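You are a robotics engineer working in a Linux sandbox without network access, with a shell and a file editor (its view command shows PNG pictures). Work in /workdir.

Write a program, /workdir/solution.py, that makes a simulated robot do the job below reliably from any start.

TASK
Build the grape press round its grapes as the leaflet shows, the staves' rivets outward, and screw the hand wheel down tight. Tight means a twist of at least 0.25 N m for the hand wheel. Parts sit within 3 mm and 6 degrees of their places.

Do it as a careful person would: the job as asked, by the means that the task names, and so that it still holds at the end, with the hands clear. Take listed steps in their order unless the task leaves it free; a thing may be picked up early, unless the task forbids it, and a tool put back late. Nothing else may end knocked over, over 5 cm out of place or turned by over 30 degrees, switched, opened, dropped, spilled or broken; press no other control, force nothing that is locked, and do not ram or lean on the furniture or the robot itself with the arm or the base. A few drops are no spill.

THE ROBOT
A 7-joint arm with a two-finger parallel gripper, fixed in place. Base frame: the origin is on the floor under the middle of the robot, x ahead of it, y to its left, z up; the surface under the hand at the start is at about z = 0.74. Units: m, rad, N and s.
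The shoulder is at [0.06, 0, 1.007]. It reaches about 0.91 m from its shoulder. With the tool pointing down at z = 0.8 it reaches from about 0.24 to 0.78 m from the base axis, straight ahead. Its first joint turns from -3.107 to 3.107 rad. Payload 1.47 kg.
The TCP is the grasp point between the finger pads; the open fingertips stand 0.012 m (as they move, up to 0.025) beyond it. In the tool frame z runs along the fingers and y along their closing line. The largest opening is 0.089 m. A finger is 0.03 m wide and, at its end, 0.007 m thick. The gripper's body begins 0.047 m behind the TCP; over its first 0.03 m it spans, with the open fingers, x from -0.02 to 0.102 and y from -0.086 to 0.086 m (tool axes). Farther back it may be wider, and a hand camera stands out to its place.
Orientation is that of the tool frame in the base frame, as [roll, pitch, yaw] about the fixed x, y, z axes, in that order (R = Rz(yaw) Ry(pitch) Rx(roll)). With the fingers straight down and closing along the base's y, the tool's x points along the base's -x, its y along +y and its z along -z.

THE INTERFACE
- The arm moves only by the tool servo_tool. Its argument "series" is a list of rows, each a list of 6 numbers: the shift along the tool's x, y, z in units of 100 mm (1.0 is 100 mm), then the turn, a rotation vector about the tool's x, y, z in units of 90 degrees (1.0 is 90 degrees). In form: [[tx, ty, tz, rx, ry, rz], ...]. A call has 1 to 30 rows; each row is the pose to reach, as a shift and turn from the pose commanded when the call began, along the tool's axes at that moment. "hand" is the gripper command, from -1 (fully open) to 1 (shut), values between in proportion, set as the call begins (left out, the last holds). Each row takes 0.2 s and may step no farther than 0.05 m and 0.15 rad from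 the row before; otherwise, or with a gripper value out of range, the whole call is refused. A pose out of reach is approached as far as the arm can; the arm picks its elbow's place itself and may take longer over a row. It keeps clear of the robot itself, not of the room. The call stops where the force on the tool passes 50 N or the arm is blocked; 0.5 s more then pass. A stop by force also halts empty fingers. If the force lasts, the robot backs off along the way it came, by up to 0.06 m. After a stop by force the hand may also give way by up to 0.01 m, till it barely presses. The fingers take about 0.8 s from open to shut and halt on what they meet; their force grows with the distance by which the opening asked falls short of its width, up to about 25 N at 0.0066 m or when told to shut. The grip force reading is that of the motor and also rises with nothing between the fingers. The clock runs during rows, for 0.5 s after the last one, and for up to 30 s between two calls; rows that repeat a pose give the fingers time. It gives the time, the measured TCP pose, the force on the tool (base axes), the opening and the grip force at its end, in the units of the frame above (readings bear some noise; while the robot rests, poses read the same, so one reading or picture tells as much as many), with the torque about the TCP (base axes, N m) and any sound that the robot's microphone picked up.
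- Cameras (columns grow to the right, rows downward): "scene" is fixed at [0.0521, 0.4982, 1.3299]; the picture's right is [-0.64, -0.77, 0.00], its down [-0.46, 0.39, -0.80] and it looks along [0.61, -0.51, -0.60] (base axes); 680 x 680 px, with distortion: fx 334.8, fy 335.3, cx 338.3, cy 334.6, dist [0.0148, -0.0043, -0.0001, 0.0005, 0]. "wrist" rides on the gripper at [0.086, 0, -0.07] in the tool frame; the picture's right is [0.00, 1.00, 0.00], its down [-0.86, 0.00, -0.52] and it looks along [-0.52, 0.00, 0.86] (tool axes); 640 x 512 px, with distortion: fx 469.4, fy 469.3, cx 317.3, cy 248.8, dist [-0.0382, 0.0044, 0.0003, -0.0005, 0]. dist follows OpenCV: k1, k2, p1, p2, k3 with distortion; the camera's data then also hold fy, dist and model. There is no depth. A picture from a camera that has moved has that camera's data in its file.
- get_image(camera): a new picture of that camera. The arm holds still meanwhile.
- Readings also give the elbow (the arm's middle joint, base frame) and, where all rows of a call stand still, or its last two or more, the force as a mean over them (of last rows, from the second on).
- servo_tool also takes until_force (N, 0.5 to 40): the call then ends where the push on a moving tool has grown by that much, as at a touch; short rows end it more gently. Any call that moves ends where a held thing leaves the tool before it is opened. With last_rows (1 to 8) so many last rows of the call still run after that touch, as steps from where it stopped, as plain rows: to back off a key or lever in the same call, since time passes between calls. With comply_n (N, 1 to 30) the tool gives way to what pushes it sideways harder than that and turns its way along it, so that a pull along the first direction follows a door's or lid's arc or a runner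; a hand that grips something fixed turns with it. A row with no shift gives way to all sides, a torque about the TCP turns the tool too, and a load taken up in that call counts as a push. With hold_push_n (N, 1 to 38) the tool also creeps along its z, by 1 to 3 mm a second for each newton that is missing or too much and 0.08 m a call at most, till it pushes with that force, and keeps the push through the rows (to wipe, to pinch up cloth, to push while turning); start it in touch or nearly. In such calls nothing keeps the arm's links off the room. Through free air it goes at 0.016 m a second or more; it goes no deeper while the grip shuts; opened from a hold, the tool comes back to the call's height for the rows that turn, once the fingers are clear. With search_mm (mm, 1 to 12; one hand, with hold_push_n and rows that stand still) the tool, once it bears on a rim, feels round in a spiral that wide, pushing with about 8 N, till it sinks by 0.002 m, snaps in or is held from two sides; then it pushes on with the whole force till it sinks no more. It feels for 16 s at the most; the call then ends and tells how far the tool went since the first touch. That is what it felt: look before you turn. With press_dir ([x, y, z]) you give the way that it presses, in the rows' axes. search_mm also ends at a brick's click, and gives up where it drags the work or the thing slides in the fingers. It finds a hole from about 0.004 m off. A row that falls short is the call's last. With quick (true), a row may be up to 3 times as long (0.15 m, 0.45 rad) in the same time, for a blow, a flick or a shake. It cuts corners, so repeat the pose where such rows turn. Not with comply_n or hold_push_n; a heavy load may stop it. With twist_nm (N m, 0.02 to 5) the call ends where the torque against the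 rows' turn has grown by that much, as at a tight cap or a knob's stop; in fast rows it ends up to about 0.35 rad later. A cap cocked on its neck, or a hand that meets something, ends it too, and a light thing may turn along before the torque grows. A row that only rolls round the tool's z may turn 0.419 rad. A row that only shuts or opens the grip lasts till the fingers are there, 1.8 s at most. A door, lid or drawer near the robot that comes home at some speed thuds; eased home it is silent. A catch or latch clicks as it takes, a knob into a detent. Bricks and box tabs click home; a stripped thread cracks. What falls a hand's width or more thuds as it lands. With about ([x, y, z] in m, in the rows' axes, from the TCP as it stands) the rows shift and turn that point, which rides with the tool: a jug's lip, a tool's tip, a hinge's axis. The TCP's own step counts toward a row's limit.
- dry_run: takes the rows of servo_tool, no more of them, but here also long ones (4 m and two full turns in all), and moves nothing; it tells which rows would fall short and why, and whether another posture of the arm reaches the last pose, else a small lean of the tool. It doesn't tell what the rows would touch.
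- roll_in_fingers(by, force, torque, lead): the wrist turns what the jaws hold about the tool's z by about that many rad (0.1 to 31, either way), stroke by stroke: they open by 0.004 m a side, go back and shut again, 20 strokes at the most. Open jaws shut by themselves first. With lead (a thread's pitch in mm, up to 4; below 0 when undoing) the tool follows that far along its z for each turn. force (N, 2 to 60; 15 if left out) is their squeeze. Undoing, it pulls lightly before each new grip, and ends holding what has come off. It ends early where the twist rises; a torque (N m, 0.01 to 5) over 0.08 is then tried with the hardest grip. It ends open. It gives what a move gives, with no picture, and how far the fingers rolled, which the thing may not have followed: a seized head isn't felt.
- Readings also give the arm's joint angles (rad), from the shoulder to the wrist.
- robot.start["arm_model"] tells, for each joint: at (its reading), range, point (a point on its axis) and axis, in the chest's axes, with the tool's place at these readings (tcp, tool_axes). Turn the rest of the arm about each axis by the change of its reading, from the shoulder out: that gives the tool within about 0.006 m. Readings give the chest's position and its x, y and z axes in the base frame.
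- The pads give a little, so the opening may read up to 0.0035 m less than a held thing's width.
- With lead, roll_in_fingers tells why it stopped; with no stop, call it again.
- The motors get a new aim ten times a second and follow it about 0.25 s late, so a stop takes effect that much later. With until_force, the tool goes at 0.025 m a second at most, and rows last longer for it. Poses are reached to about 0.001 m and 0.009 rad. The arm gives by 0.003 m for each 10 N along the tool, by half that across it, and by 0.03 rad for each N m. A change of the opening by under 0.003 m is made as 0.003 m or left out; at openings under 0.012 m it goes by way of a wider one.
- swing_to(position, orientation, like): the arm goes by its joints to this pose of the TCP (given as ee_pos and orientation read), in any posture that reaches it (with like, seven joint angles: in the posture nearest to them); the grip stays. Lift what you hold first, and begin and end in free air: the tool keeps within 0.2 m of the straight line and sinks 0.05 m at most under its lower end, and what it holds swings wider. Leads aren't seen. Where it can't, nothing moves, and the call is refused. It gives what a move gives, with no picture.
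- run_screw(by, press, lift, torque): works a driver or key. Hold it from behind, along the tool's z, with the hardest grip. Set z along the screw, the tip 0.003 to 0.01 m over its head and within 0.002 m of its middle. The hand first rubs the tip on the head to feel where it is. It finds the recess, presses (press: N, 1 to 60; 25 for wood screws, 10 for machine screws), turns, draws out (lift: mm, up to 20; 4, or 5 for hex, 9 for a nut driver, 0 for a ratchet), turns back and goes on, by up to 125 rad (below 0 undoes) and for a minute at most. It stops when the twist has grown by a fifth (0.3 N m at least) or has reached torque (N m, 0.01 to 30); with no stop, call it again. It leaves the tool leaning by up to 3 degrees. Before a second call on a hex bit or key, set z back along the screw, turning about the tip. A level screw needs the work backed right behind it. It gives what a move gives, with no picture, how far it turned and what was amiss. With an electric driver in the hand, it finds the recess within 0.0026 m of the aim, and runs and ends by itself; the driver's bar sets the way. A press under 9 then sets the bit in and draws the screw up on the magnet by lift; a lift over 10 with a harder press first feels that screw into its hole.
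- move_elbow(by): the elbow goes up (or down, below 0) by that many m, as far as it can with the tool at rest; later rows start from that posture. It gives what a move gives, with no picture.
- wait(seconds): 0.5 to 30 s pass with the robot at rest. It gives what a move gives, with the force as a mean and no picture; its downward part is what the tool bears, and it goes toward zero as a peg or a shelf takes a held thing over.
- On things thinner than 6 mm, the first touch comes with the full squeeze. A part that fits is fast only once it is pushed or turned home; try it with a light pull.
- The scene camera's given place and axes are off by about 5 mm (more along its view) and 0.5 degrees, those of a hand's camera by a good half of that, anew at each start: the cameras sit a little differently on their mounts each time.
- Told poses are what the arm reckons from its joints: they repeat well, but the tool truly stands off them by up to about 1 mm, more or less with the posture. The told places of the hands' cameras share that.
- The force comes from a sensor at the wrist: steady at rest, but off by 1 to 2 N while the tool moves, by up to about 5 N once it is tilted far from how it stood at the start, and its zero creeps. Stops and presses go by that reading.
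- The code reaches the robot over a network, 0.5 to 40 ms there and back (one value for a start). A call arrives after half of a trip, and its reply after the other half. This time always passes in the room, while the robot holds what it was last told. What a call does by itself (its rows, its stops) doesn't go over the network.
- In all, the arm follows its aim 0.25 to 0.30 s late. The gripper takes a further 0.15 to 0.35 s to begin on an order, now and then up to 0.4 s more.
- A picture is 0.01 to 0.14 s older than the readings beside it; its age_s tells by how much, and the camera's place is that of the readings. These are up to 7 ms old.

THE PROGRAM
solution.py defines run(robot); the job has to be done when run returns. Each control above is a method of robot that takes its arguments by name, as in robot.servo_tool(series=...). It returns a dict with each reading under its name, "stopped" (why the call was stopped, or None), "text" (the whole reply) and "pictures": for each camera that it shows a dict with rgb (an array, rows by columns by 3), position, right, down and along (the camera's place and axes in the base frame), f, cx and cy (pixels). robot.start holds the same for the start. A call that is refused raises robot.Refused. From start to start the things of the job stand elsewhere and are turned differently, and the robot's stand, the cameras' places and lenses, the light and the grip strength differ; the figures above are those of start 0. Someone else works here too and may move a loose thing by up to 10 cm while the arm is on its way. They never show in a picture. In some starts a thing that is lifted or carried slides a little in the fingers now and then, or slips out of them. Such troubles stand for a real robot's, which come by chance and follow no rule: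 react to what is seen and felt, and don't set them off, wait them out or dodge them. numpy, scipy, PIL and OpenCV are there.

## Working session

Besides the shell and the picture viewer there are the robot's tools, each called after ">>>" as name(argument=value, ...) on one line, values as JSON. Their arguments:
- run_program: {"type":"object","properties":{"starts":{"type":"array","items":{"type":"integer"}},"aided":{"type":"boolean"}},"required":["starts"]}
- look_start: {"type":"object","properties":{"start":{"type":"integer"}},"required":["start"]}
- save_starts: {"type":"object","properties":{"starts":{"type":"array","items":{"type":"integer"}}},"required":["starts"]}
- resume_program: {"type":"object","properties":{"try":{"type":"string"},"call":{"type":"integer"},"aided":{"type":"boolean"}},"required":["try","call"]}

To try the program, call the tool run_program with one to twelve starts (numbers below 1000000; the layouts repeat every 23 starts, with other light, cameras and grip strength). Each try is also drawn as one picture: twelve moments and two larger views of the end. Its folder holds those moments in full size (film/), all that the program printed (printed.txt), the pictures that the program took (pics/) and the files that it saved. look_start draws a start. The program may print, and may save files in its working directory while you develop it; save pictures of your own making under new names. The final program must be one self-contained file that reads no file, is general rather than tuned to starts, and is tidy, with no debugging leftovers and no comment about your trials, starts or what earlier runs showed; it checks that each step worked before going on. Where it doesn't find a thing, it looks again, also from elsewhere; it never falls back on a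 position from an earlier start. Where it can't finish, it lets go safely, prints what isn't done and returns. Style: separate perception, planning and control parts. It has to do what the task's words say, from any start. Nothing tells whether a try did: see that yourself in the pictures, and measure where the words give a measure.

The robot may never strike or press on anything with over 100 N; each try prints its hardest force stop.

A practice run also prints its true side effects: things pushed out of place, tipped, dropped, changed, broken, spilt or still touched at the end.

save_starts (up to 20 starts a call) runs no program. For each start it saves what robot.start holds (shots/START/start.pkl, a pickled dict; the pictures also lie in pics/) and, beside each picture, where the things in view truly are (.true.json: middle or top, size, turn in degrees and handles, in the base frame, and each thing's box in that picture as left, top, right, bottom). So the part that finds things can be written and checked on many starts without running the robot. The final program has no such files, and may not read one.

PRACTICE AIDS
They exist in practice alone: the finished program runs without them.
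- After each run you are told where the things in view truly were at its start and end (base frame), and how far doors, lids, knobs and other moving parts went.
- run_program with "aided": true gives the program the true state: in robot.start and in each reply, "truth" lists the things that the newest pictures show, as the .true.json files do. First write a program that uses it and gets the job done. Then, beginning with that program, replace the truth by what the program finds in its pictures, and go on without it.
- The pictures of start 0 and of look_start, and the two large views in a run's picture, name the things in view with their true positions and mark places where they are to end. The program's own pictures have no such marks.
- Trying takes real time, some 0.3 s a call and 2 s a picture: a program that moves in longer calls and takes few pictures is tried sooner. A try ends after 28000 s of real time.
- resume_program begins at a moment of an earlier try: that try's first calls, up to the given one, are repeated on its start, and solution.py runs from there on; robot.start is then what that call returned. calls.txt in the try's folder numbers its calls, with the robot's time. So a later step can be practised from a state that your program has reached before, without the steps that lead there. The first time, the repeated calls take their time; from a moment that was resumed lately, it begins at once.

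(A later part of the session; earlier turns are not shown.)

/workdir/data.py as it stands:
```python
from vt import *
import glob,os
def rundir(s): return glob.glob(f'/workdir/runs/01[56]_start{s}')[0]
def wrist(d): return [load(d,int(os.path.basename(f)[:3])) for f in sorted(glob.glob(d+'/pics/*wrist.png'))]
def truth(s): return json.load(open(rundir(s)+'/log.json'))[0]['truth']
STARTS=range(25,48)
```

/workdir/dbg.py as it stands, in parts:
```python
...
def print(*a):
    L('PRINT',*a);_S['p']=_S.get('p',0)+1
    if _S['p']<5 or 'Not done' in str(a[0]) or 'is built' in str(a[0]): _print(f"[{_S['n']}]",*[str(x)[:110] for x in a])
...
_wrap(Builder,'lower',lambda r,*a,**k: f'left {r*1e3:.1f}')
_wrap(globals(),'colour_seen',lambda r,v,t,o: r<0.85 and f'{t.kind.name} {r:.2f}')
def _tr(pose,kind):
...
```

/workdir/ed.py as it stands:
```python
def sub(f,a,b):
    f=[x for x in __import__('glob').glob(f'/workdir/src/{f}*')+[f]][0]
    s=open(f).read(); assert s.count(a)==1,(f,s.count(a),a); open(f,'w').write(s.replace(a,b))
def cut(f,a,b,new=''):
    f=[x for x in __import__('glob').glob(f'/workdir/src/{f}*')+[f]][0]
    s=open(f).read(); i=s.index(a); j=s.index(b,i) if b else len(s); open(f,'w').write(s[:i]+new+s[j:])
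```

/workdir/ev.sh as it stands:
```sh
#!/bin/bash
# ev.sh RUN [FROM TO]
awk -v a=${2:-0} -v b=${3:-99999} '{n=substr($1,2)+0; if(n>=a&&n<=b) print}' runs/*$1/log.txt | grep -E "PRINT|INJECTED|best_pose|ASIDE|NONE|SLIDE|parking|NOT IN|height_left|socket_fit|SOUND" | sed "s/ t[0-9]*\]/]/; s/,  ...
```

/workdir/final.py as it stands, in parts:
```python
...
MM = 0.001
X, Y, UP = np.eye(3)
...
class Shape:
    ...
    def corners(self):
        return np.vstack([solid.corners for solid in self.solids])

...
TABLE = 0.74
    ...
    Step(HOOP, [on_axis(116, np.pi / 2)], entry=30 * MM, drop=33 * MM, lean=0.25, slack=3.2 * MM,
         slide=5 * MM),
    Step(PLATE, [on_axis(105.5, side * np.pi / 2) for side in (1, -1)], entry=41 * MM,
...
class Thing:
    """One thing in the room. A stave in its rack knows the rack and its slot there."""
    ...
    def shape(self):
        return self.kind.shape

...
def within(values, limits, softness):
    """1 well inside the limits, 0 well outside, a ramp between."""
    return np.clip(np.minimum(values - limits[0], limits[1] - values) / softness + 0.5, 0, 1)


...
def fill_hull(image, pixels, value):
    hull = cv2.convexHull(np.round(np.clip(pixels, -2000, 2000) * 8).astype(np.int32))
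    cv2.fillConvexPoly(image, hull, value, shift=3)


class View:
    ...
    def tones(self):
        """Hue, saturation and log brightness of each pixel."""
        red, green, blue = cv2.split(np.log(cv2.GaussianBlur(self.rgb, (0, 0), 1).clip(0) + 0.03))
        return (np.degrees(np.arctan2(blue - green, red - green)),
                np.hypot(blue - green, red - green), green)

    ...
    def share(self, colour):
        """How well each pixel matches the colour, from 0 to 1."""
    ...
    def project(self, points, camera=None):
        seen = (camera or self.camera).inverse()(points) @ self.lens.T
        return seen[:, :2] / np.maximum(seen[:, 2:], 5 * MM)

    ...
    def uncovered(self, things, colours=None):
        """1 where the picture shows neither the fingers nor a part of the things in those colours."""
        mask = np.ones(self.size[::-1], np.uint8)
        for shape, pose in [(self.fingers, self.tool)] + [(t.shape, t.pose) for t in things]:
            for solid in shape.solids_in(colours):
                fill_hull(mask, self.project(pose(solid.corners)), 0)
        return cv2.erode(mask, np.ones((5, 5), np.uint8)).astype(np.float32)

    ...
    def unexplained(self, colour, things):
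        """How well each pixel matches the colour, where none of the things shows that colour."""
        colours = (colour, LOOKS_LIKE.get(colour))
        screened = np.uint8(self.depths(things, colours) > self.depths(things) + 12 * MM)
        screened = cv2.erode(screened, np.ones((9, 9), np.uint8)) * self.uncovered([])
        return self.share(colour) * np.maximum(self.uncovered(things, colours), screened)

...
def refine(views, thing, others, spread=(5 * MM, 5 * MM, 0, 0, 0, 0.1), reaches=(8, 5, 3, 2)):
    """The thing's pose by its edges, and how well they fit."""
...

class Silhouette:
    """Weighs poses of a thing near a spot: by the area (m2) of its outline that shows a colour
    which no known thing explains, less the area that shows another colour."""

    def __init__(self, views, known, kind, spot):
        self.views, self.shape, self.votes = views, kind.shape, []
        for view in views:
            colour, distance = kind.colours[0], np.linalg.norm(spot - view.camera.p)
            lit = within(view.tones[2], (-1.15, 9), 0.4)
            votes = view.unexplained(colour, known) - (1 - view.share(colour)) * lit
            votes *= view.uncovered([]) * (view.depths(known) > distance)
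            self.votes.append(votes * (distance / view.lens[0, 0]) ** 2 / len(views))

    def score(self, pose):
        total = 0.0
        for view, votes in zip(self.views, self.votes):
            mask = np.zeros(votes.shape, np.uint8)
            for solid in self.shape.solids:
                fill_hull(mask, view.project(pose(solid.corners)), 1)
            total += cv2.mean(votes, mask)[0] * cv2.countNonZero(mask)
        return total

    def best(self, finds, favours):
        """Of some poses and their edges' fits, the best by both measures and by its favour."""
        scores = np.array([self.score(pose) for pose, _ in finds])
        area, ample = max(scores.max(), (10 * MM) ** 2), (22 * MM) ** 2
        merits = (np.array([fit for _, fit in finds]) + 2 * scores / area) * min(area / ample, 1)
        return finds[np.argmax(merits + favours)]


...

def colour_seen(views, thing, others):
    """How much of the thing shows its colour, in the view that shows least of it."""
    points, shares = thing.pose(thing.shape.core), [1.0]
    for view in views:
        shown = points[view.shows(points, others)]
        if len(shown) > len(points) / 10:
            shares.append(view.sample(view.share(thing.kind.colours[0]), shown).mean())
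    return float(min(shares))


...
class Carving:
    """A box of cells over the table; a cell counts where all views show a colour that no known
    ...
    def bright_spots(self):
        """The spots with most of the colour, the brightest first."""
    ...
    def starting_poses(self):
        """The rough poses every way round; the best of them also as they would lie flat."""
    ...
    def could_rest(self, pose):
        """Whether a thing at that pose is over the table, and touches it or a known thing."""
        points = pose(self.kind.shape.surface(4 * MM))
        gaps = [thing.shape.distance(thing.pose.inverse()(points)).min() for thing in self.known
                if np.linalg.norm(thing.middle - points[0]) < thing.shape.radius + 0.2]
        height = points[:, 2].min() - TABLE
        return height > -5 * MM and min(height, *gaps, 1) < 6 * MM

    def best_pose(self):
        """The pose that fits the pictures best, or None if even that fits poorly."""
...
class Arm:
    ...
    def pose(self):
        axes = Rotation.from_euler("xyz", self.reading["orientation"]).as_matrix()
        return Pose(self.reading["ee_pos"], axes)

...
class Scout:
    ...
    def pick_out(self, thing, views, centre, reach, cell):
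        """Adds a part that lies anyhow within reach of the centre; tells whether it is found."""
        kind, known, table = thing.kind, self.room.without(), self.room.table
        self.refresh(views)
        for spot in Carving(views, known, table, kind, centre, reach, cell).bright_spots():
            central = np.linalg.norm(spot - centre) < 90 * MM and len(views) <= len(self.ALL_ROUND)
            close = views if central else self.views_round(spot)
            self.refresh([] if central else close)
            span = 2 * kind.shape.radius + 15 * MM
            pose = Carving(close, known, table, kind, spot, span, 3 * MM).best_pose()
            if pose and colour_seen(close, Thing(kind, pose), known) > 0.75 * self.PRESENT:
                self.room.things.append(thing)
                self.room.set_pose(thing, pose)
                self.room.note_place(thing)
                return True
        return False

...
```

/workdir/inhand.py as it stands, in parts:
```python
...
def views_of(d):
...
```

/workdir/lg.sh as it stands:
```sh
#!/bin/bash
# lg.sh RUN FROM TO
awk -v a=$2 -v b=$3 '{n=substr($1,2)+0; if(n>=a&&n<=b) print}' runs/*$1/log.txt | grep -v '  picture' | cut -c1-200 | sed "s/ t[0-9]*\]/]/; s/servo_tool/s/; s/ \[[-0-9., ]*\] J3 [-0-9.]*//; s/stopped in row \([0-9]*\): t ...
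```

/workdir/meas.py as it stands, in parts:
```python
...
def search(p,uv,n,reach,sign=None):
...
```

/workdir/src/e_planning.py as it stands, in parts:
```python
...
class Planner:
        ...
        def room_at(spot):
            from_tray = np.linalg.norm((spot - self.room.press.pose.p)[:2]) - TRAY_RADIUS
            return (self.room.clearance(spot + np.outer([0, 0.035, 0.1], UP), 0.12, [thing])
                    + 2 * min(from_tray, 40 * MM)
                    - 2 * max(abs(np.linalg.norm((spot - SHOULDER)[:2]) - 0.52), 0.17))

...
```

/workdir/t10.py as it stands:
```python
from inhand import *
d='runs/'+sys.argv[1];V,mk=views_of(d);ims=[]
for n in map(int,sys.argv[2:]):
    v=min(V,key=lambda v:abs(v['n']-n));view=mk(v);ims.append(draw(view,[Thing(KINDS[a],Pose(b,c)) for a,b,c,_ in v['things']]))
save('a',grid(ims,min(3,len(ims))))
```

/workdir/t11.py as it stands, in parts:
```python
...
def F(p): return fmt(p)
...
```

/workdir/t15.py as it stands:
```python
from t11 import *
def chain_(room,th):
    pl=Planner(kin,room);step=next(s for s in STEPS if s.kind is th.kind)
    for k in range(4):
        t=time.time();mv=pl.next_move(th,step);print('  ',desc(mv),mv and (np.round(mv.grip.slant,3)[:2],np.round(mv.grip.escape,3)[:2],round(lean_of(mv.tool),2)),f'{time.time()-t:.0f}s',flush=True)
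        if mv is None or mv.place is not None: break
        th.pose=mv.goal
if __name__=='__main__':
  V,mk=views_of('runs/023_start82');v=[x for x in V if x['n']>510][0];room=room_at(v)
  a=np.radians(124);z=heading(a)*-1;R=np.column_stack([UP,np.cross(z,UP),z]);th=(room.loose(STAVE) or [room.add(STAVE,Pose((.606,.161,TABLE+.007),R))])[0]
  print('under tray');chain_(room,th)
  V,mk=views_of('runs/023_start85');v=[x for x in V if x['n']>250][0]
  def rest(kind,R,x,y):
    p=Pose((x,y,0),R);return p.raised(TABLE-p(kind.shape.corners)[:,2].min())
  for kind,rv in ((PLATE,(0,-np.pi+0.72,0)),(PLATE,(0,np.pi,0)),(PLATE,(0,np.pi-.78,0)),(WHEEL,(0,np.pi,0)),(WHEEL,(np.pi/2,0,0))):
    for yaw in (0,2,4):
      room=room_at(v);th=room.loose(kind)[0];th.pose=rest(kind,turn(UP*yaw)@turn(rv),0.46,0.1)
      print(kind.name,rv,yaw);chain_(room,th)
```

```bash
cd /workdir; ./ev.sh 036_start178 | head -30; ./lg.sh 036_start178 240 282; cat inhand.py t9.py t11.py
```

```text
[257] PRINT hoop: it sits askew in the fingers
[257] parking_move hoop NONE
[278] best_pose hoop NONE
[516] PRINT no hoop was found
[519] PRINT Not done: hoop,half plate,dark block,cross block,washer,hand wheel.
[241] s 14 {h-1.0} (598.0,-67.2,292.3,-91.4,t0.2) w88.8 F [0.6,-0.1,-0.6] 
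[242] s 2 {} (596.9,-66.6,286.3,-91.3,t0.2) w88.8 F [0.1,0.1,-0.7] 
[244] s 2 {} (596.8,-66.5,296.6,-91.3,t0.2) w88.8 F [0.2,0.1,-0.6] 
[245] s 9 {h-1.0} (577.1,-19.0,295.6,-137.3,t11.4) w88.8 F [0.1,-0.1,-0.8] 
[246] next_move hoop from (708.9,444.6,0.0,110.4,t0.0) lean 0.00 roll 1.3 open 24 to (599.4,2.0,116.0,90.2,t0.0) drop 30 
[247] s 17 {h0.47} (610.6,355.0,293.1,-39.6,t0.4) w23.5 F [0.5,0.1,-0.8] 
[248] s 6 {} (662.0,386.6,97.6,-39.6,t0.1) w23.5 F [0.3,-0.1,-0.4] 
[249] near hoop 0.57 d[0.0,0.0,0.0]r[0.0,0.0,0.0]
[249] refine hoop (709.5,445.1,0.0,110.4,t0.0) fit 0.63 d[0.6,0.5,0.0]r[0.0,0.0,0.0]
[249] next_move hoop from (709.5,445.1,0.0,110.4,t0.0) lean 0.00 roll 1.3 open 24 to (599.4,2.0,116.0,90.2,t0.0) drop 30 
[250] s 2 {h0.47} (661.8,388.0,97.7,-39.6,t0.1) w23.5 F [0.5,0.0,-0.6] 
[251] s 16 {uf5.0} (662.3,388.3,27.5,-39.6,t0.3) w23.5 F [0.3,-0.4,-0.5] 
[252] s 3 {h1.0} (662.2,388.0,27.3,-39.7,t0.2) w5.1 F [0.6,-0.8,-0.4] 
[253] s 5 {uf15.0} (661.8,388.2,49.3,-39.6,t0.0) w5.1 F [0.2,0.1,-2.9] 
[254] s 13 {} (622.8,364.0,259.7,-39.6,t0.2) w5.1 F [0.5,-0.1,-2.9] 
[255] s 27 {} (535.1,-35.3,261.7,-59.9,t0.1) w5.1 F [0.4,-0.2,-3.0] 
[256] s 5 {} (535.9,-35.7,199.5,-59.9,t0.3) w5.1 F [0.3,-0.2,-2.9] 
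[257] hold_seen hoop d[0.8,-0.2,-5.2]r[-0.5,2.9,-0.1]
[257] PRINT hoop: it sits askew in the fingers
[257] parking_move hoop NONE
[258] s 30 {uf5.0} (536.5,-35.1,170.8,-59.9,t0.2) w5.1 F [0.2,-0.4,-3.0] touch9
[259] s 3 {h0.66} (536.5,-35.2,171.2,-59.9,t0.3) w14.9 F [0.2,-0.5,-0.1] 
[260] s 6 {} (535.9,-35.2,231.5,-59.9,t0.3) w14.9 F [0.4,0.1,-0.9] 
[261] s 4 {} (535.5,-34.8,346.7,-59.9,t0.3) w14.9 F [0.7,-0.2,-1.0] 
[262] s 13 {h-1.0} (574.3,0.8,346.0,0.1,t28.6) w88.8 F [0.4,0.0,-0.6] 
[264] s 18 {h-1.0} (598.6,96.3,345.1,91.7,t0.2) w88.8 F [0.4,-0.3,-0.5] 
[265] s 2 {} (598.0,95.2,329.4,92.1,t0.3) w88.8 F [0.5,-0.2,-0.7] 
[267] s 2 {} (598.0,95.1,343.6,92.1,t0.3) w88.8 F [0.4,-0.4,-0.7] 
[268] s 9 {h-1.0} (566.8,32.7,343.8,137.7,t11.6) w88.8 F [0.3,-0.1,-0.7] 
[270] s 22 {h-1.0} (667.4,1.3,343.5,0.1,t6.8) w88.8 F [0.4,-0.2,-0.6] 
[271] s 2 {} (667.9,2.4,339.1,0.2,t6.8) w88.8 F [0.5,-0.2,-0.3] 
[273] s 14 {h-1.0} (599.1,-93.4,338.9,-91.5,t0.3) w88.8 F [0.8,-0.3,-0.6] 
[274] s 2 {} (598.5,-92.9,328.9,-91.4,t0.2) w88.8 F [0.4,-0.3,-0.4] 
[276] s 2 {} (598.5,-92.6,343.0,-91.4,t0.2) w88.8 F [0.4,-0.2,-0.7] 
[277] s 9 {h-1.0} (566.5,-30.4,343.8,-137.2,t11.6) w88.8 F [0.6,-0.2,-0.4] 
[278] colour_seen rack 0.82
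[278] colour_seen rack 0.70
[278] refine rack (622.4,178.1,0.0,118.7,t0.0) fit 0.53 d[-1.0,0.7,0.0]r[0.0,-0.0,-1.4]
[278] relocate REFRESH rack True (622.4,178.1,0.0,118.7,t0.0)
[278] colour_seen washer 0.74
[278] refine washer (383.8,336.7,0.0,-1.8,t0.0) fit 0.75 d[0.1,0.3,-0.0]r[0.0,0.0,0.0]
[278] relocate REFRESH washer True (383.8,336.7,0.0,-1.8,t0.0)
[278] best_pose hoop NONE
[278] best_pose hoop NONE
[278] best_pose hoop NONE
[279] s 3 {} (566.2,-30.5,430.0,-137.2,t11.5) w88.8 F [0.2,-0.1,-0.8] 
[280] s 24 {h-1.0} (588.8,-31.6,429.2,-3.7,t34.2) w88.8 F [0.2,0.0,-0.4] 
[281] swing_to 0 {} (589.0,-31.6,429.8,-3.2,t34.2) w88.8 F [0.4,0.1,-0.8] 
[282] swing_to 0 {} (391.2,-414.4,429.5,-51.3,t45.7) w88.8 F [0.1,0.0,-0.8] 
from off import *
import sys
def views_of(d):
    V=pickle.load(open(d+'/views.pkl','rb'))
    fs=sorted(glob.glob(d+'/pics/*wrist.png'))
    ns=sorted(int(os.path.basename(f).split('_')[0]) for f in fs)
    assert len(ns)>=len(V),(len(ns),len(V))
    ns=ns[-len(V):]
    for v,n in zip(V,ns): v['file']=n
    white=V[-1]['white'];mount=Pose(*V[-1]['mount'])
    def mk(v): return View(load(d,v['file']),white,mount,Pose(*v['tool']),v['opening'])
    if len(V)>20:
        tt=TableTop([mk(v) for v in V[:15]],[Thing(KINDS[n],Pose(p,R)) for n,p,R,_ in V[20]['things']])
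        for v in V: v['table']=tt
    return V,mk
if __name__=='__main__':
    d=sys.argv[1];V,mk=views_of(d);ims=[]
    H=[v for v in V if 'hold' in v]
    for k in map(int,sys.argv[2:]):
        v=H[k];view=mk(v);name,hp,hR,w,rp,rR=v['hold']
        im=draw(view,[Thing(KINDS[name],view.tool*Pose(rp,rR).inverse())],2)
        ims.append(im[240:840,440:840])
    save('a',grid(ims,len(ims)))
from inhand import *
from start0model import S0
kin=Kinematics(S0)
def room_at(v):
    room=Room()
    for n,p,R,pl in v['things']:
        t=room.add(KINDS[n],Pose(p,R));t.place=Pose() if pl else None
    room.press=room.things[0];room.table=v.get("table")
    for t in room.things:
        if t.place: room.note_place(t)
    return room
if __name__=='__main__':
  for run,n in (('021_start73',309),('021_start69',410),('021_start71',385)):
    V,mk=views_of('runs/'+run);v=[x for x in V if x['n']==n][0];room=room_at(v);pl=Planner(kin,room)
    name,hp,hR,w,rp,rR=v['hold'];tool=Pose(*v['tool'])
    th=min(room.loose(BLOCK),key=lambda t:0)
    for hold in (Pose(hp,hR),Pose(rp,rR)):
        g=Grip(th,w,hold,tool);room.held=th
        goal=min((room.press.pose*p*Pose.flat(0,0,0,f) for p in STEPS[3].places for f in (0,np.pi)),key=lambda q:np.linalg.norm((q*hold).p-tool.p)+np.linalg.norm(turn_vector((q*hold).R@tool.R.T)))
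        for drop in (9,10,11,12,14,18):
            m=Move(g,goal,None,True,drop*MM);out=[]
            for t in room.without():
                d=min(t.shape.distance(t.pose.inverse()(m.tool.raised(h*MM)(gripper_points(round(g.release/MM))))).min() for h in (0,10,25,45))
                if d<0.005: out.append(f'{t.kind.name} {d*1e3:.1f}')
            print(run,drop,out,pl.reaches(m.tool))
from t9 import *
def F(p): return fmt(p)
def desc(mv):
    if mv is None: return 'NONE'
    g=mv.grip;return f"{'rake' if g.width==0 else 'slide' if mv.slides else 'aside' if mv.place is None else 'direct'} {F(g.thing.pose)}->{F(mv.goal)} lean {lean_of(g.tool):.2f} tool {F(g.tool)} drop {mv.drop*1e3:.0f}"
if __name__=='__main__':
  for run,n,kinds in (('022_start78',305,(BLOCK,WHEEL)),('022_start75',338,(BLOCK,)),('022_start70',335,(BLOCK,)),('022_start72',326,(BLOCK,))):
    V,mk=views_of('runs/'+run);v=[x for x in V if x['n']==n][0];room=room_at(v);pl=Planner(kin,room)
    for kind in kinds:
        step=next(s for s in STEPS if s.kind is kind)
        for th in room.loose(kind):
          for k in range(3):
            t=time.time();mv=pl.next_move(th,step);print(run,kind.name,desc(mv),f'{time.time()-t:.0f}s',flush=True)
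            if mv is None or mv.place is not None: break
            th.pose=mv.goal
```

```bash
cd /workdir; ./lg.sh 036_start177 150 197 | grep -v "^\[[0-9]*\] s "; OMP_NUM_THREADS=1 timeout 300 python3 t10.py 036_start177 122 128 135 156 175 172
```

```text
[156] colour_seen rack 0.80
[156] rivets_seen 0.00
[156] rivets_seen 0.00
[156] best_pose stave (533.9,32.8,12.7,-3.0,t86.4) up [-0.99,0.12,-0.06] | truth oak stave d[0.2,-0.0,0.2] yaw 160.0 tilt 91
[156] colour_seen stave 0.40
[175] colour_seen washer 0.71
[175] refine washer (453.3,336.0,-0.0,9.4,t0.0) fit 0.82 d[0.3,0.4,-0.0]r[-0.0,-0.0,0.2]
[175] relocate REFRESH washer True (453.3,336.0,-0.0,9.4,t0.0)
[175] best_pose stave NONE
[184] swing_to 0 {} (450.8,358.4,430.0,42.7,t34.3) w88.8 F [-0.1,0.0,0.1] 
[196] colour_seen washer 0.68
[196] refine washer (453.2,335.7,-0.0,13.3,t0.0) fit 0.86 d[-0.1,-0.3,-0.0]r[0.0,-0.0,-0.1]
[196] relocate REFRESH washer True (453.2,335.7,-0.0,13.3,t0.0)
[196] best_pose stave NONE
[196] PRINT stave: it isn't where it was seen
[196] next_move stave from (645.1,92.1,12.0,105.6,t0.0) lean 0.00 roll 0.1 open 28 esc [0 0 0] to (566.2,9.8,36.0,120.1,t0.0) drop 0 
```

View /workdir/v/a.png

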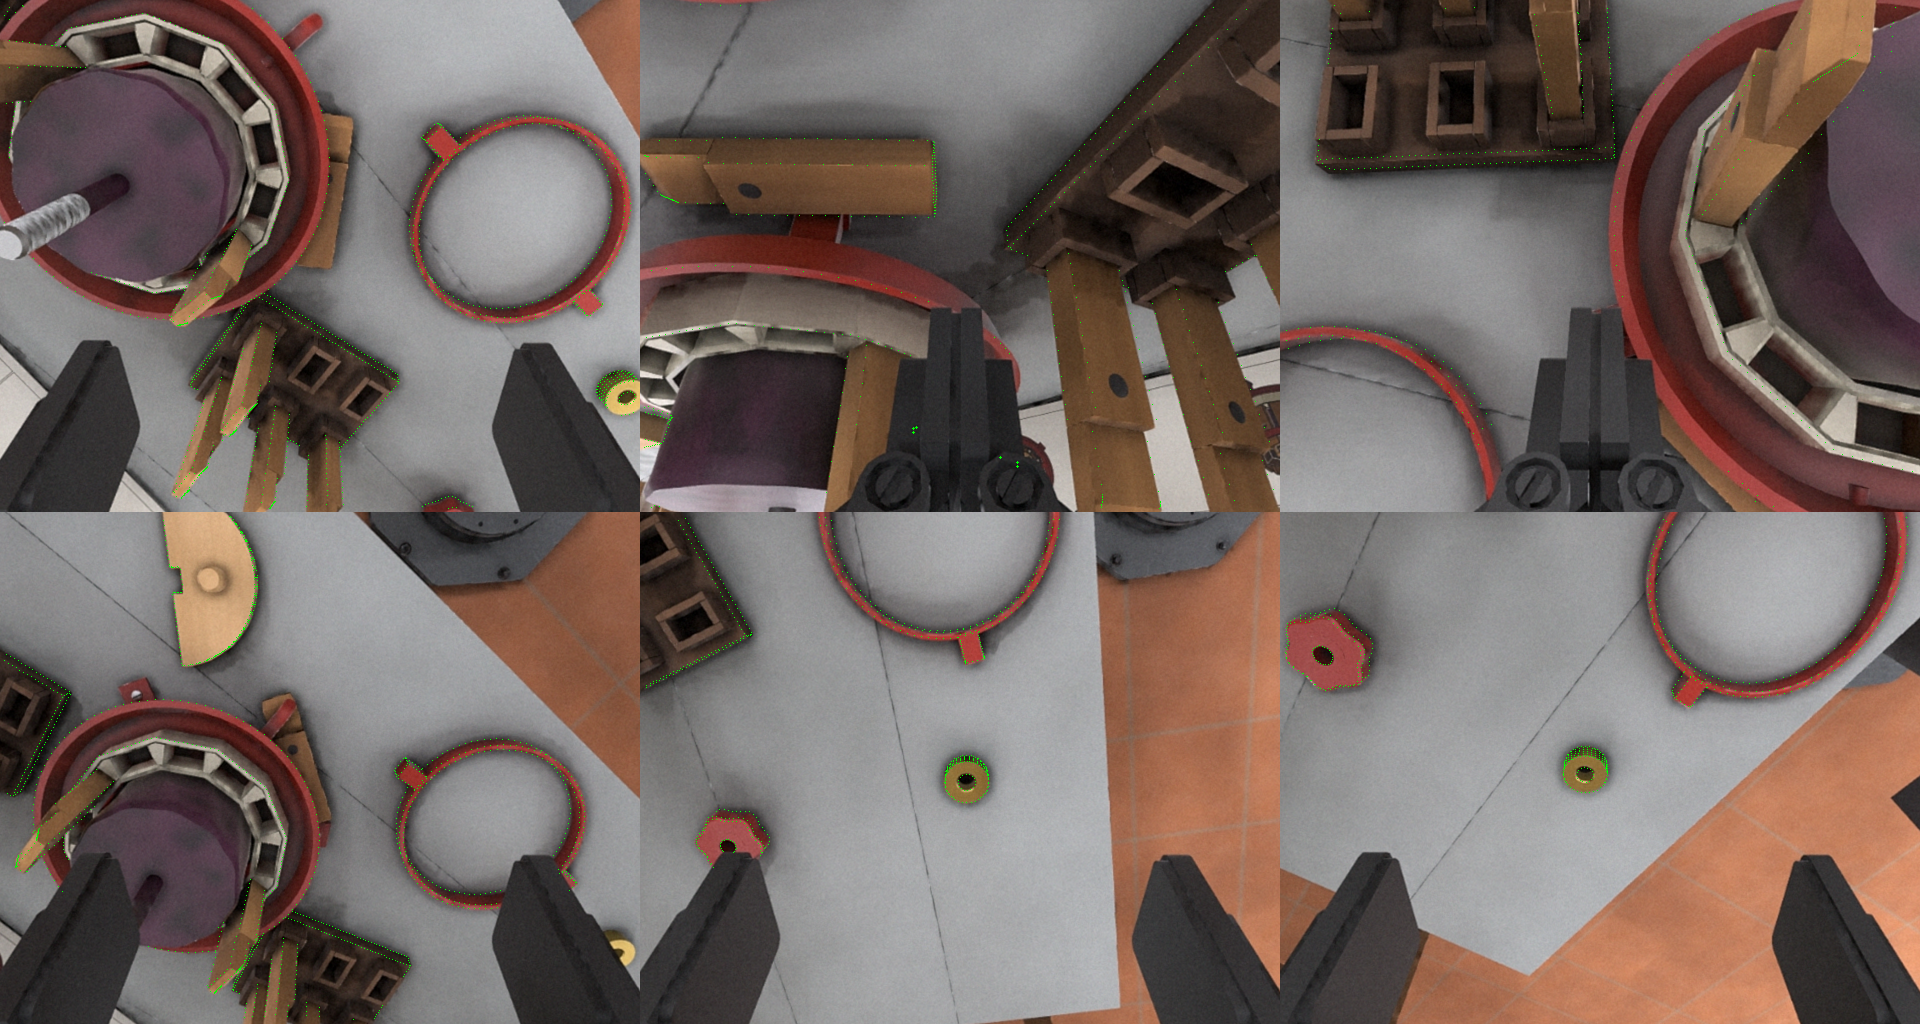

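```bash
cd /workdir; OMP_NUM_THREADS=1 timeout 500 python3 t14.py 036_start177 140 156 stave 2>&1 | cut -c1-300; cp v/a.png v/b.png; OMP_NUM_THREADS=1 timeout 300 python3 t14.py 036_start178 262 278 hoop 2>&1 | cut -c1-300 | head -8
```

```text
[([0.505, -0.014, 0.749], 91), ([0.6, 0.02, 0.831], 0)]
[array([ 0.4843, -0.0379,  0.749 ]), array([0.4543, 0.2741, 0.797 ]), array([0.5383, 0.0341, 0.755 ])] 0.9860446453094482
0.4159731864929199
[('(527.2,34.9,13.6,-32.1)', 1.53), ('(526.8,34.3,14.0,-32.2)', 1.53), ('(527.4,35.7,13.8,-31.6)', 1.53), ('(527.1,33.7,13.2,-32.5)', 1.54)] [0.28 0.28 0.28 0.28 0.28 0.27 0.27 0.26 0.26 0.26 0.26 0.25] 0.821885347366333
('(533.9,32.8,12.8,-2.0)', 1.505066051401207, array([ 0.5052, -0.014 ,  0.7492]), 0.40305471420288086) 3.257638454437256
NONE None 10s
[([0.6, 0.001, 0.864], 0)]
[array([0.5969, 0.086 , 0.869 ]), array([ 0.5969, -0.082 ,  0.869 ]), array([0.6689, 0.032 , 0.863 ])] 1.041153907775879
1.0681407451629639
[('(599.8,1.0,121.4,-87.6)', 0.03), ('(600.0,1.2,121.1,-87.4)', 0.02), ('(599.4,3.0,135.1,88.6)', 0.02), ('(599.4,2.8,135.3,88.8)', 0.02)] [0.44 0.44 0.44 0.44 0.44 0.44 0.44 0.43 0.43 0.43 0.43 0.43] 1.5082318782806396
None 3.8552496433258057
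Traceback (most recent call last):
  File "/workdir/t14.py", line 15, in <module>
    t=time.time();mv=pl.next_move(th,step);print(desc(mv),mv and mv.grip.escape,f'{time.time()-t:.0f}s',flush=True)
```

View /workdir/v/a.png

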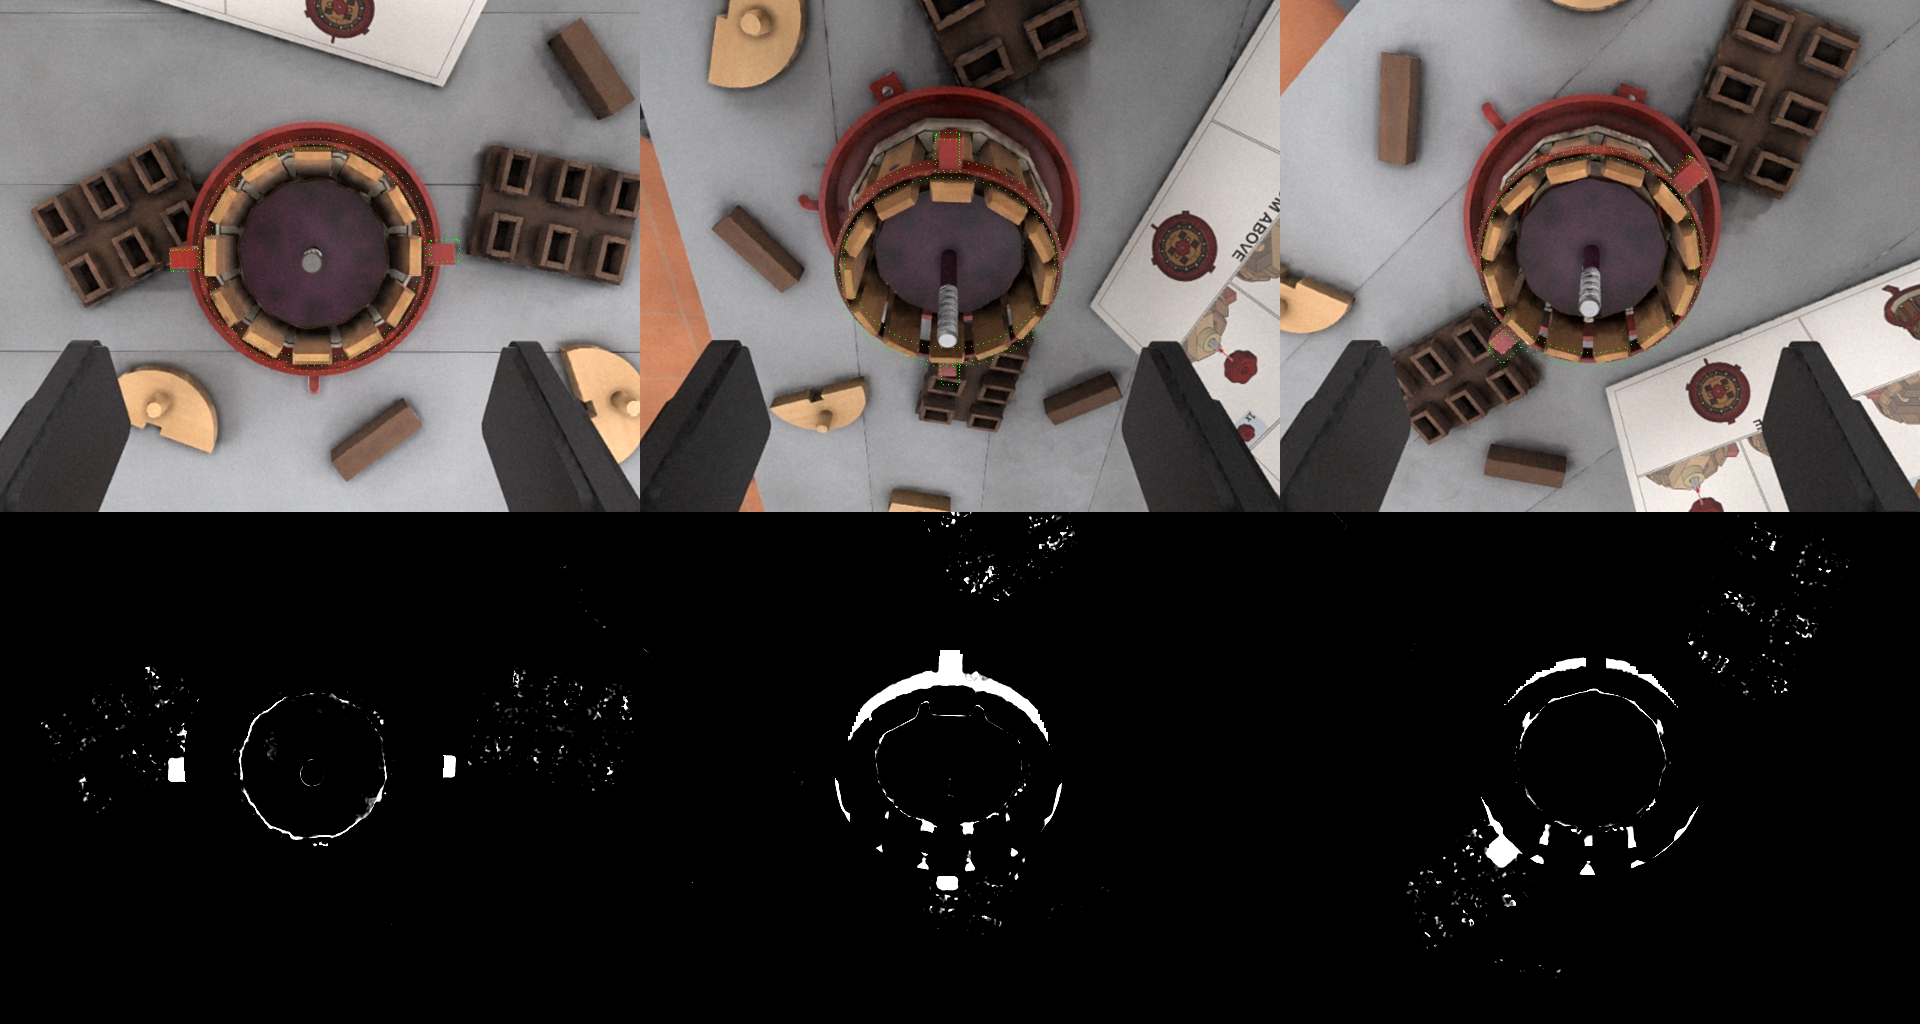

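```bash
cd /workdir; cat > t31.py <<'EOF'
from t11 import *
run,a,b,name=sys.argv[1],int(sys.argv[2]),int(sys.argv[3]),sys.argv[4]
V,mk=views_of('runs/'+run);vs=[v for v in V if a<=v['n']<=b];room=room_at(vs[-1]);views=[mk(v) for v in vs];kind=KINDS[name]
known=room.things
cv=Carving(views,known,room.table,kind,room.press.middle,0.33,6*MM);spot=next(cv.bright_spots())
cv=Carving(views,known,room.table,kind,spot,2*kind.shape.radius+15*MM,3*MM)
for s in cv.starting_poses()[:8]:
    p,fit=refine(views, Thing(kind, s), known, (4 * MM, 4 * MM, 4 * MM, 0.15, 0.15, 0.15), (12, 8, 5, 3, 2, 2))
    o=Silhouette(views,known,kind,p(kind.shape.middle))
    print(F(p),round(fit,2),round(o.score(p)*1e6),cv.could_rest(p),[round(colour_seen([v],Thing(kind,p),known),2) for v in views])
EOF
OMP_NUM_THREADS=1 timeout 300 python3 t31.py 036_start178 262 278 hoop;OMP_NUM_THREADS=1 timeout 300 python3 t31.py 036_start177 140 156 stave
```

```text
(599.7,1.2,0.0,-87.6) 0.0 0 True [1.0, 1.0, 1.0, 1.0, 1.0, 1.0]
(599.7,1.2,0.0,92.4) 0.0 0 True [1.0, 1.0, 1.0, 1.0, 1.0, 1.0]
(607.3,0.1,80.9,-88.2) 0.09 -71 True [0.54, 0.33, 0.54, 0.61, 0.42, 0.54]
(607.3,0.1,80.9,91.8) 0.09 -71 True [0.43, 0.42, 0.45, 0.51, 0.48, 0.53]
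(599.2,2.2,116.8,-89.1) 0.47 -843 True [0.6, 0.78, 0.75, 0.82, 0.83, 0.72]
(599.2,2.2,116.8,90.9) 0.47 -843 True [0.58, 0.85, 0.77, 0.82, 0.76, 0.77]
(599.3,2.1,116.7,138.8) 0.39 -1512 True [0.46, 0.56, 0.47, 0.55, 0.62, 0.48]
(599.3,2.1,116.7,-41.2) 0.39 -1512 True [0.44, 0.61, 0.52, 0.51, 0.57, 0.5]
(529.6,33.8,5.6,-31.6) 0.44 447 False [0.47, 0.83, 0.9, 1.0, 0.49, 0.76]
(474.7,-57.4,-2.9,-33.3) 0.38 496 False [0.48, 0.83, 0.89, 1.0, 0.73, 0.76]
(472.4,-56.3,16.5,151.9) 0.45 260 True [0.54, 0.79, 0.89, 1.0, 0.5, 0.81]
(530.3,33.4,7.1,145.1) 0.4 358 False [0.53, 0.83, 0.93, 1.0, 0.58, 0.78]
(534.1,32.7,10.5,138.6) 0.38 537 True [0.48, 0.76, 0.85, 1.0, 0.59, 0.78]
(479.8,-59.4,-2.2,-149.4) 0.41 534 False [0.44, 0.72, 0.82, 1.0, 0.61, 0.7]
(478.2,-60.1,5.7,-0.0) 0.51 541 True [0.46, 0.78, 0.83, 1.0, 0.68, 0.78]
(533.9,32.8,12.8,-2.0) 0.6 551 True [0.4, 0.78, 0.84, 1.0, 0.69, 0.7]
```

```bash
cd /workdir; cp -r src /tmp/src_bak9; cat ed.py t29.py top.py t20.py
```

```text
def sub(f,a,b):
    f=[x for x in __import__('glob').glob(f'/workdir/src/{f}*')+[f]][0]
    s=open(f).read(); assert s.count(a)==1,(f,s.count(a),a); open(f,'w').write(s.replace(a,b))
def cut(f,a,b,new=''):
    f=[x for x in __import__('glob').glob(f'/workdir/src/{f}*')+[f]][0]
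    s=open(f).read(); i=s.index(a); j=s.index(b,i) if b else len(s); open(f,'w').write(s[:i]+new+s[j:])
from t11 import *
V,mk=views_of('runs/035_start160');v=[x for x in V if x['n']==271][0]
room=room_at(v);pl=Planner(kin,room)
for r in room.of_kind(RACK):
    if r.pose.p[1]>0: r.pose=Pose.flat(.6328,.2252,TABLE,np.radians(99.4))
th=room.loose(STAVE)[0];print(fmt(th.pose),th.pose.R.round(2),fmt(room.press.pose))
rm=Planner.raking_move
def r2(self,thing,point,goal,margin,place=None):
  shift=(goal(point)-thing.pose(point))*(1,1,0);out=[]
  for margin in (3*MM,1*MM):
    n=[0,0,0,0]
    for contact in self.rakes(thing,thing.pose(point),unit(shift)):
        start=contact.shifted(-unit(shift)*(margin+1.5*MM));grip=Grip(thing,0.0,goal.inverse()*contact.shifted(shift),start);move=Move(grip,goal,place,slides=True);way=straight(start,move.tool,10*MM)
        n[0]+=1
        if not self.gripper_fits(start,grip,0.0,margin): continue
        n[1]+=1
        if not self.reaches(start.raised(self.LIFT)): continue
        n[2]+=1
        if not self.clear(gripper_points(0),way,margin,[thing]): continue
        n[3]+=1
    out.append(n)
  print('rake',(point*1e3).round(),(shift*1e3).round(),out)
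Planner.raking_move=r2
print(desc(pl.freeing_move(th)))
Planner.raking_move=rm
p=th.pose
for s in (10,15,20,25,30,35,-10,-15,-20,-25,-30,-35):
    th.pose=p.shifted(p.R[:,2]*s*MM);print(s,desc(pl.next_move(th,STEPS[0])),flush=True)
from t15 import *
def topview(room,extra=(),centre=None,scale=1400,size=620):
    im=np.full((size,size,3),235,np.uint8);c=room.press.middle if centre is None else centre
    def px(P): return np.column_stack([size/2-(P[:,1]-c[1])*scale,size/2-(P[:,0]-c[0])*scale])
    def dr(shape,pose,col,w=1):
        for s in shape.solids: cv2.polylines(im,[cv2.convexHull(px(pose(s.corners)).astype(np.int32))],True,col,w)
    for t in room.things: dr(t.shape,t.pose,(90,90,90))
    for k,(shape,pose) in enumerate(extra): dr(shape,pose,[(255,0,0),(0,160,0),(0,0,255),(200,0,200),(0,170,170),(200,140,0)][k%6],2 if k==0 else 1)
    for r in (.66,.72): cv2.circle(im,tuple(px(SHOULDER[None])[0].astype(int).tolist()),int(r*scale),(180,180,255),1)
    return im
from top import *
ims=[];trail=[]
seed=int(sys.argv[1]);N=int(sys.argv[2]);rng=np.random.default_rng(seed)
rooms={}
def base(s):
    if s not in rooms: V,mk=views_of(f'runs/025_start{s}');rooms[s]=[v for v in V if len(v['things'])>20][0]
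    room=room_at(rooms[s]);room.things=[t for t in room.things if t.kind is not STAVE]
    for p in SOCKETS[:11]: room.add(STAVE,room.press.pose*p).place=p
    return room
def solve(room,th,n=5):
    pl=Planner(kin,room);out=[]
    for k in range(n):
        mv=pl.plan(STEPS[0],th)
        if mv is None: return False,out
        out.append(('rake' if mv.grip.width==0 else 'drag' if mv.slides else 'take')+('' if mv.grip.thing is th else ':'+mv.grip.thing.kind.name))
        if not mv.slides and mv.grip.thing is th: return True,out
        trail.append((mv.grip.thing.shape,mv.goal));mv.grip.thing.pose=mv.goal;mv.grip.thing.made_way=mv.grip.thing is not th
    return False,out
only=[int(x) for x in sys.argv[3:]]
for i in range(N):
    s=rng.choice([86,87,88,89,90,91,92,93,94,95,96]);room=base(s)
    while True:
        rack=room.of_kind(RACK)[rng.integers(2)];d=rack.middle-room.press.middle
        a=np.arctan2(d[1],d[0])+rng.normal()*0.7;r=rng.uniform(.100,.135);up=STAVE.ups[rng.choice(4,p=(.35,.35,.15,.15))]
        pose=Pose.flat(*(room.press.pose.p+heading(a)*r),rng.uniform(0,7))*STAVE.resting(up)
        if room.clearance(pose(STAVE.shape.surface(3*MM)),0.01)>0: break
    if only and i not in only: continue
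    t=time.time();trail[:]=[(STAVE.shape,pose)];th=room.add(STAVE,pose);ok,out=solve(room,th);alt=''
    if 0:
        th.pose=pose;room.things=[x for x in room.things if x.kind is not RACK];alt=solve(room,th)
    print(seed,i,s,f'r{r*1e3:.0f} a{np.degrees(a):.0f} rel{np.degrees(wrap(np.arctan2(pose.R[1,2],pose.R[0,2])-a,np.pi)):.0f}',up.round().astype(int).tolist(),ok,out,alt,f'{time.time()-t:.0f}s',flush=True)
    if only: ims.append(topview(room,trail))
if only: save('a',grid(ims,3))
```

```bash
cd /workdir; cat > /tmp/e1.py <<'EOF'
import sys; sys.path.insert(0,'/workdir')
from ed import *
cut('c_','class Silhouette:','    def best(self, finds, favours):','''class Silhouette:
    """Weighs poses of a thing near a spot: by the area (m2) of its outline that shows a colour
    which no known thing explains, less the area that shows another colour."""

    def __init__(self, views, known, kind, spot):
        self.views, self.shape, self.votes = views, kind.shape, []
        self.depths = [view.depths(known) for view in views]
        for view in views:
            colour, distance = kind.colours[0], np.linalg.norm(spot - view.camera.p)
            lit = within(view.tones[2], (-1.15, 9), 0.4)
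            votes = view.unexplained(colour, known) - (1 - view.share(colour)) * lit
            self.votes.append(votes * view.uncovered([]) * (distance / view.lens[0, 0]) ** 2 / len(views))

    def score(self, pose):
        total, bodies = 0.0, [pose(solid.corners) for solid in self.shape.solids]
        for view, votes, depths in zip(self.views, self.votes, self.depths):
            own = np.full_like(depths, np.inf)
            distances = [np.linalg.norm(corners.mean(axis=0) - view.camera.p) for corners in bodies]
            for k in np.argsort(distances)[::-1]:
                fill_hull(own, view.project(bodies[k]), distances[k])
            mask = cv2.compare(own, depths, cv2.CMP_LT)
            total += cv2.mean(votes, mask)[0] * cv2.countNonZero(mask)
        return total

''')
sub('c_','''def colour_seen(views, thing, others):
    """How much of the thing shows its colour, in the view that shows least of it."""
    points, shares = thing.pose(thing.shape.core), [1.0]
''','''def colour_seen(views, thing, others, overall=min):
    """How much of the thing shows its colour, over the views in which it isn't hidden."""
    points, shares = thing.pose(thing.shape.core), []
''')
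sub('c_','    return float(min(shares))','    return float(overall(shares or [1.0]))')
sub('g_','colour_seen(close, Thing(kind, pose), known) > 0.75 * self.PRESENT','colour_seen(close, Thing(kind, pose), known, np.mean) > self.PRESENT')
sub('b_','slide=5 * MM','slide=9 * MM')
EOF
python3 /tmp/e1.py; sed -i "s/lambda r,v,t,o: r<0.85/lambda r,v,t,o,*a: r<0.85/" dbg.py; cat build.sh; ./build.sh; OMP_NUM_THREADS=1 timeout 300 python3 t31.py 036_start178 262 278 hoop; cat fallen.py; head -20 off.py
```

```text
#!/bin/bash
cd /workdir; cat src/[a-h]_*.py > final.py
if [ "$1" = final ]; then cp final.py solution.py; else cat final.py dbg.py $1 > solution.py; fi
python3 -m py_compile solution.py && wc -l final.py
2520 final.py
(599.7,1.2,0.0,-87.6) 0.0 0 True [1.0, 1.0, 1.0, 1.0, 1.0, 1.0]
(599.7,1.2,0.0,92.4) 0.0 0 True [1.0, 1.0, 1.0, 1.0, 1.0, 1.0]
(607.3,0.1,80.9,-88.2) 0.09 -1401 True [0.54, 0.33, 0.54, 0.61, 0.42, 0.54]
(607.3,0.1,80.9,91.8) 0.09 -1401 True [0.43, 0.42, 0.45, 0.51, 0.48, 0.53]
(599.2,2.2,116.8,-89.1) 0.47 846 True [0.6, 0.78, 0.75, 0.82, 0.83, 0.72]
(599.2,2.2,116.8,90.9) 0.47 846 True [0.58, 0.85, 0.77, 0.82, 0.76, 0.77]
(599.3,2.1,116.7,138.8) 0.39 114 True [0.46, 0.56, 0.47, 0.55, 0.62, 0.48]
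(599.3,2.1,116.7,-41.2) 0.39 114 True [0.44, 0.61, 0.52, 0.51, 0.57, 0.5]
from inhand import *
import re
def cases(pat):
    for d in sorted(glob.glob(pat)):
        V=None
        for l in open(d+'/log.txt'):
            m=re.match(r'\[(\d+) t\d+\] best_pose (.*) \((.*)\) fit ([\d.]+)',l)
            if not m: continue
            if V is None: V,mk=views_of(d)
            k=max(i for i,v in enumerate(V) if v['n']<=int(m[1]))
            yield d,int(m[1]),KINDS[m[2]],m[3],float(m[4]),V[k-5:k+1],mk
def truths(vs,kind):
    T={}
    for v in vs:
        for t in v['truth'] or []:
            if 'centre' in t and np.abs(np.sort(t['size'])-np.sort(kind.shape.half_size*2)).max()<.014: T[tuple(t['centre'])]=t
    return list(T.values())
if __name__=='__main__':
  for d,n,kind,p,fit,vs,mk in cases('runs/'+sys.argv[1]+'*'):
    xyz=np.array([float(x) for x in p.split(',')[:3]])*MM+UP*TABLE
    T=truths(vs,kind);t=min(T,key=lambda t:abs(np.linalg.norm(np.array(t['centre'])-xyz)-kind.shape.middle[2])+np.linalg.norm(np.array(t['centre'])-xyz)*.3) if T else None
    print(d[-2:],n,p,fit,t and (t['centre'],t['yaw'],t['tilt']))
from data import *
import time,pickle
for f in ('a_geometry','b_parts','c_perception','d_kinematics','e_planning'): exec(compile(open(f'/workdir/src/{f}.py').read(),f,'exec'))
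def mkview(p,white,mount=Pose(),opening=0.0887):
    told=Pose(p['position'],turn(turn_vector(np.column_stack([p['right'],p['down'],p['along']]))))
    return View(p,white,mount,told*Pose(CAMERA_MOUNT.p,turn(turn_vector(CAMERA_MOUNT.R))).inverse(),opening)
def draw(view,things,zoom=1,mask=False):
    im=np.ascontiguousarray(np.clip(view.rgb*150,0,255).astype(np.uint8))
    if zoom!=1: im=cv2.resize(im,None,fx=zoom,fy=zoom,interpolation=cv2.INTER_CUBIC)
    for t in things:
        if len(t.shape.edges):
            P=t.pose(t.shape.edges[:,0]);P=P[view.shows(P,things)]
        else: P=t.pose(t.shape.corners)
        for u in (view.project(P)+.5)*zoom-.5: cv2.circle(im,tuple(np.clip(u,-9,9999).round().astype(int).tolist()),1 if zoom>1 or not len(t.shape.edges) else 0,(0,255,0),-1)
    return im
def fmt(p): return f'({p.p[0]*1000:.1f},{p.p[1]*1000:.1f},{(p.p[2]-TABLE)*1000:.1f},{np.degrees(p.yaw):.1f})'
KINDS={k.name:k for k in list(globals().values()) if isinstance(k,Kind)};FULL_RACK=KINDS['full rack']=Kind('full rack',rack_shape(RACK_SLOTS),1,colours=['dark wood','oak'])
def world(s):
    white,mp,mR,K=pickle.load(open(f'/workdir/v/world{s}.pkl','rb'))
    return white,Pose(mp,mR),[Thing(KINDS[n],Pose(p,R)) for n,p,R in K]
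```

```bash
cd /workdir; ls runs | sed 's/_.*//' | uniq -c | tr '\n' ' '; cat > t32.py <<'EOF'
from t11 import *
import re
for d in sorted(glob.glob('runs/'+sys.argv[1]+'*')):
    V=None;cnt=0
    for l in open(d+'/log.txt'):
        m=re.match(r'\[(\d+) t\d+\] best_pose (.*?) \((.*?)\) up .*truth .* d\[(.*?)\]',l)
        if not m or cnt>=int(sys.argv[2]): continue
        cnt+=1
        if V is None: V,mk=views_of(d)
        k=max(i for i,v in enumerate(V) if v['n']<=int(m[1]));vs=V[k-5:k+1];kind=KINDS[m[2]]
        room=room_at(vs[-1]);views=[mk(v) for v in vs];xyz=np.array([float(x) for x in m[3].split(',')[:3]])*MM+UP*TABLE
        known=room.things
        spots=list(Carving(views,known,room.table,kind,xyz,0.12,6*MM).bright_spots())
        if not spots: print(d[-8:],m[1],'no spot');continue
        p=Carving(views,known,room.table,kind,spots[0],2*kind.shape.radius+15*MM,3*MM).best_pose()
        T=[t for v in vs for t in v['truth'] or [] if 'centre' in t]
        e=p and min(np.linalg.norm(p(kind.shape.middle)-t['centre']) for t in T)*1e3
        old=np.linalg.norm([float(x) for x in m[4].split(',')])
        print(d[-8:],m[1],m[2],f'old {old:.1f} new',p and f'{e:.1f} moved {np.linalg.norm(p.p-xyz)*1e3:.0f} col {colour_seen(views,Thing(kind,p),known,np.mean):.2f}',flush=True)
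EOF
(OMP_NUM_THREADS=1 timeout 500 python3 t32.py 029 4 > /tmp/o1 2>&1 &  OMP_NUM_THREADS=1 timeout 500 python3 t32.py 03[0-6] 2 > /tmp/o2 2>&1; wait); cat /tmp/o1 /tmp/o2 | awk '{o=$(NF-6);n=$(NF-4); if ($NF=="None"||$NF=="spot"||n>2.5||o>2.5||$(NF-2)>4||$NF<0.6) print; else c++} END{print c" fine"}'
```

```text
      1 003       1 004       1 006       1 007       1 008       1 009       1 010       1 013       2 014      12 015      11 016       1 017       3 018       8 019       8 020       6 021       8 022       8 023      12 025      12 029       1 030      12 031       1 032       8 033       8 034       8 035      12 036 start102 433 dark block old 148.9 new 149.0 moved 0 col 0.99
start103 366 dark block old 173.6 new 173.5 moved 0 col 1.00
start103 432 cross block old 306.8 new 306.7 moved 0 col 0.99
start103 477 washer old 48.6 new 48.6 moved 0 col 0.90awk: cmd. line:1: (FILENAME=- FNR=12) fatal: attempt to access field -2
```

```bash
cd /workdir; cat /tmp/o1 /tmp/o2 | python3 -c "
import sys,re
c=0
for l in sys.stdin:
    m=re.search(r'old ([\d.]+) new ([\d.]+) moved (\d+) col ([\d.]+)',l)
    if m and abs(float(m[1])-float(m[2]))<1 and int(m[3])<4 and float(m[4])>0.6: c+=1
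    else: print(l.rstrip()[:200])
print(c,'same')"
```

```text
start104 471 no spot
start212 349 half plate old 12.8 new 11.0 moved 1 col 0.99
start242 276 hoop old 1.6 new 1.8 moved 16 col 1.00
Traceback (most recent call last):
  File "/workdir/t32.py", line 5, in <module>
    for l in open(d+'/log.txt'):
             ~~~~^^^^^^^^^^^^^^
FileNotFoundError: [Errno 2] No such file or directory: 'runs/030_start105/log.txt'
39 same
```

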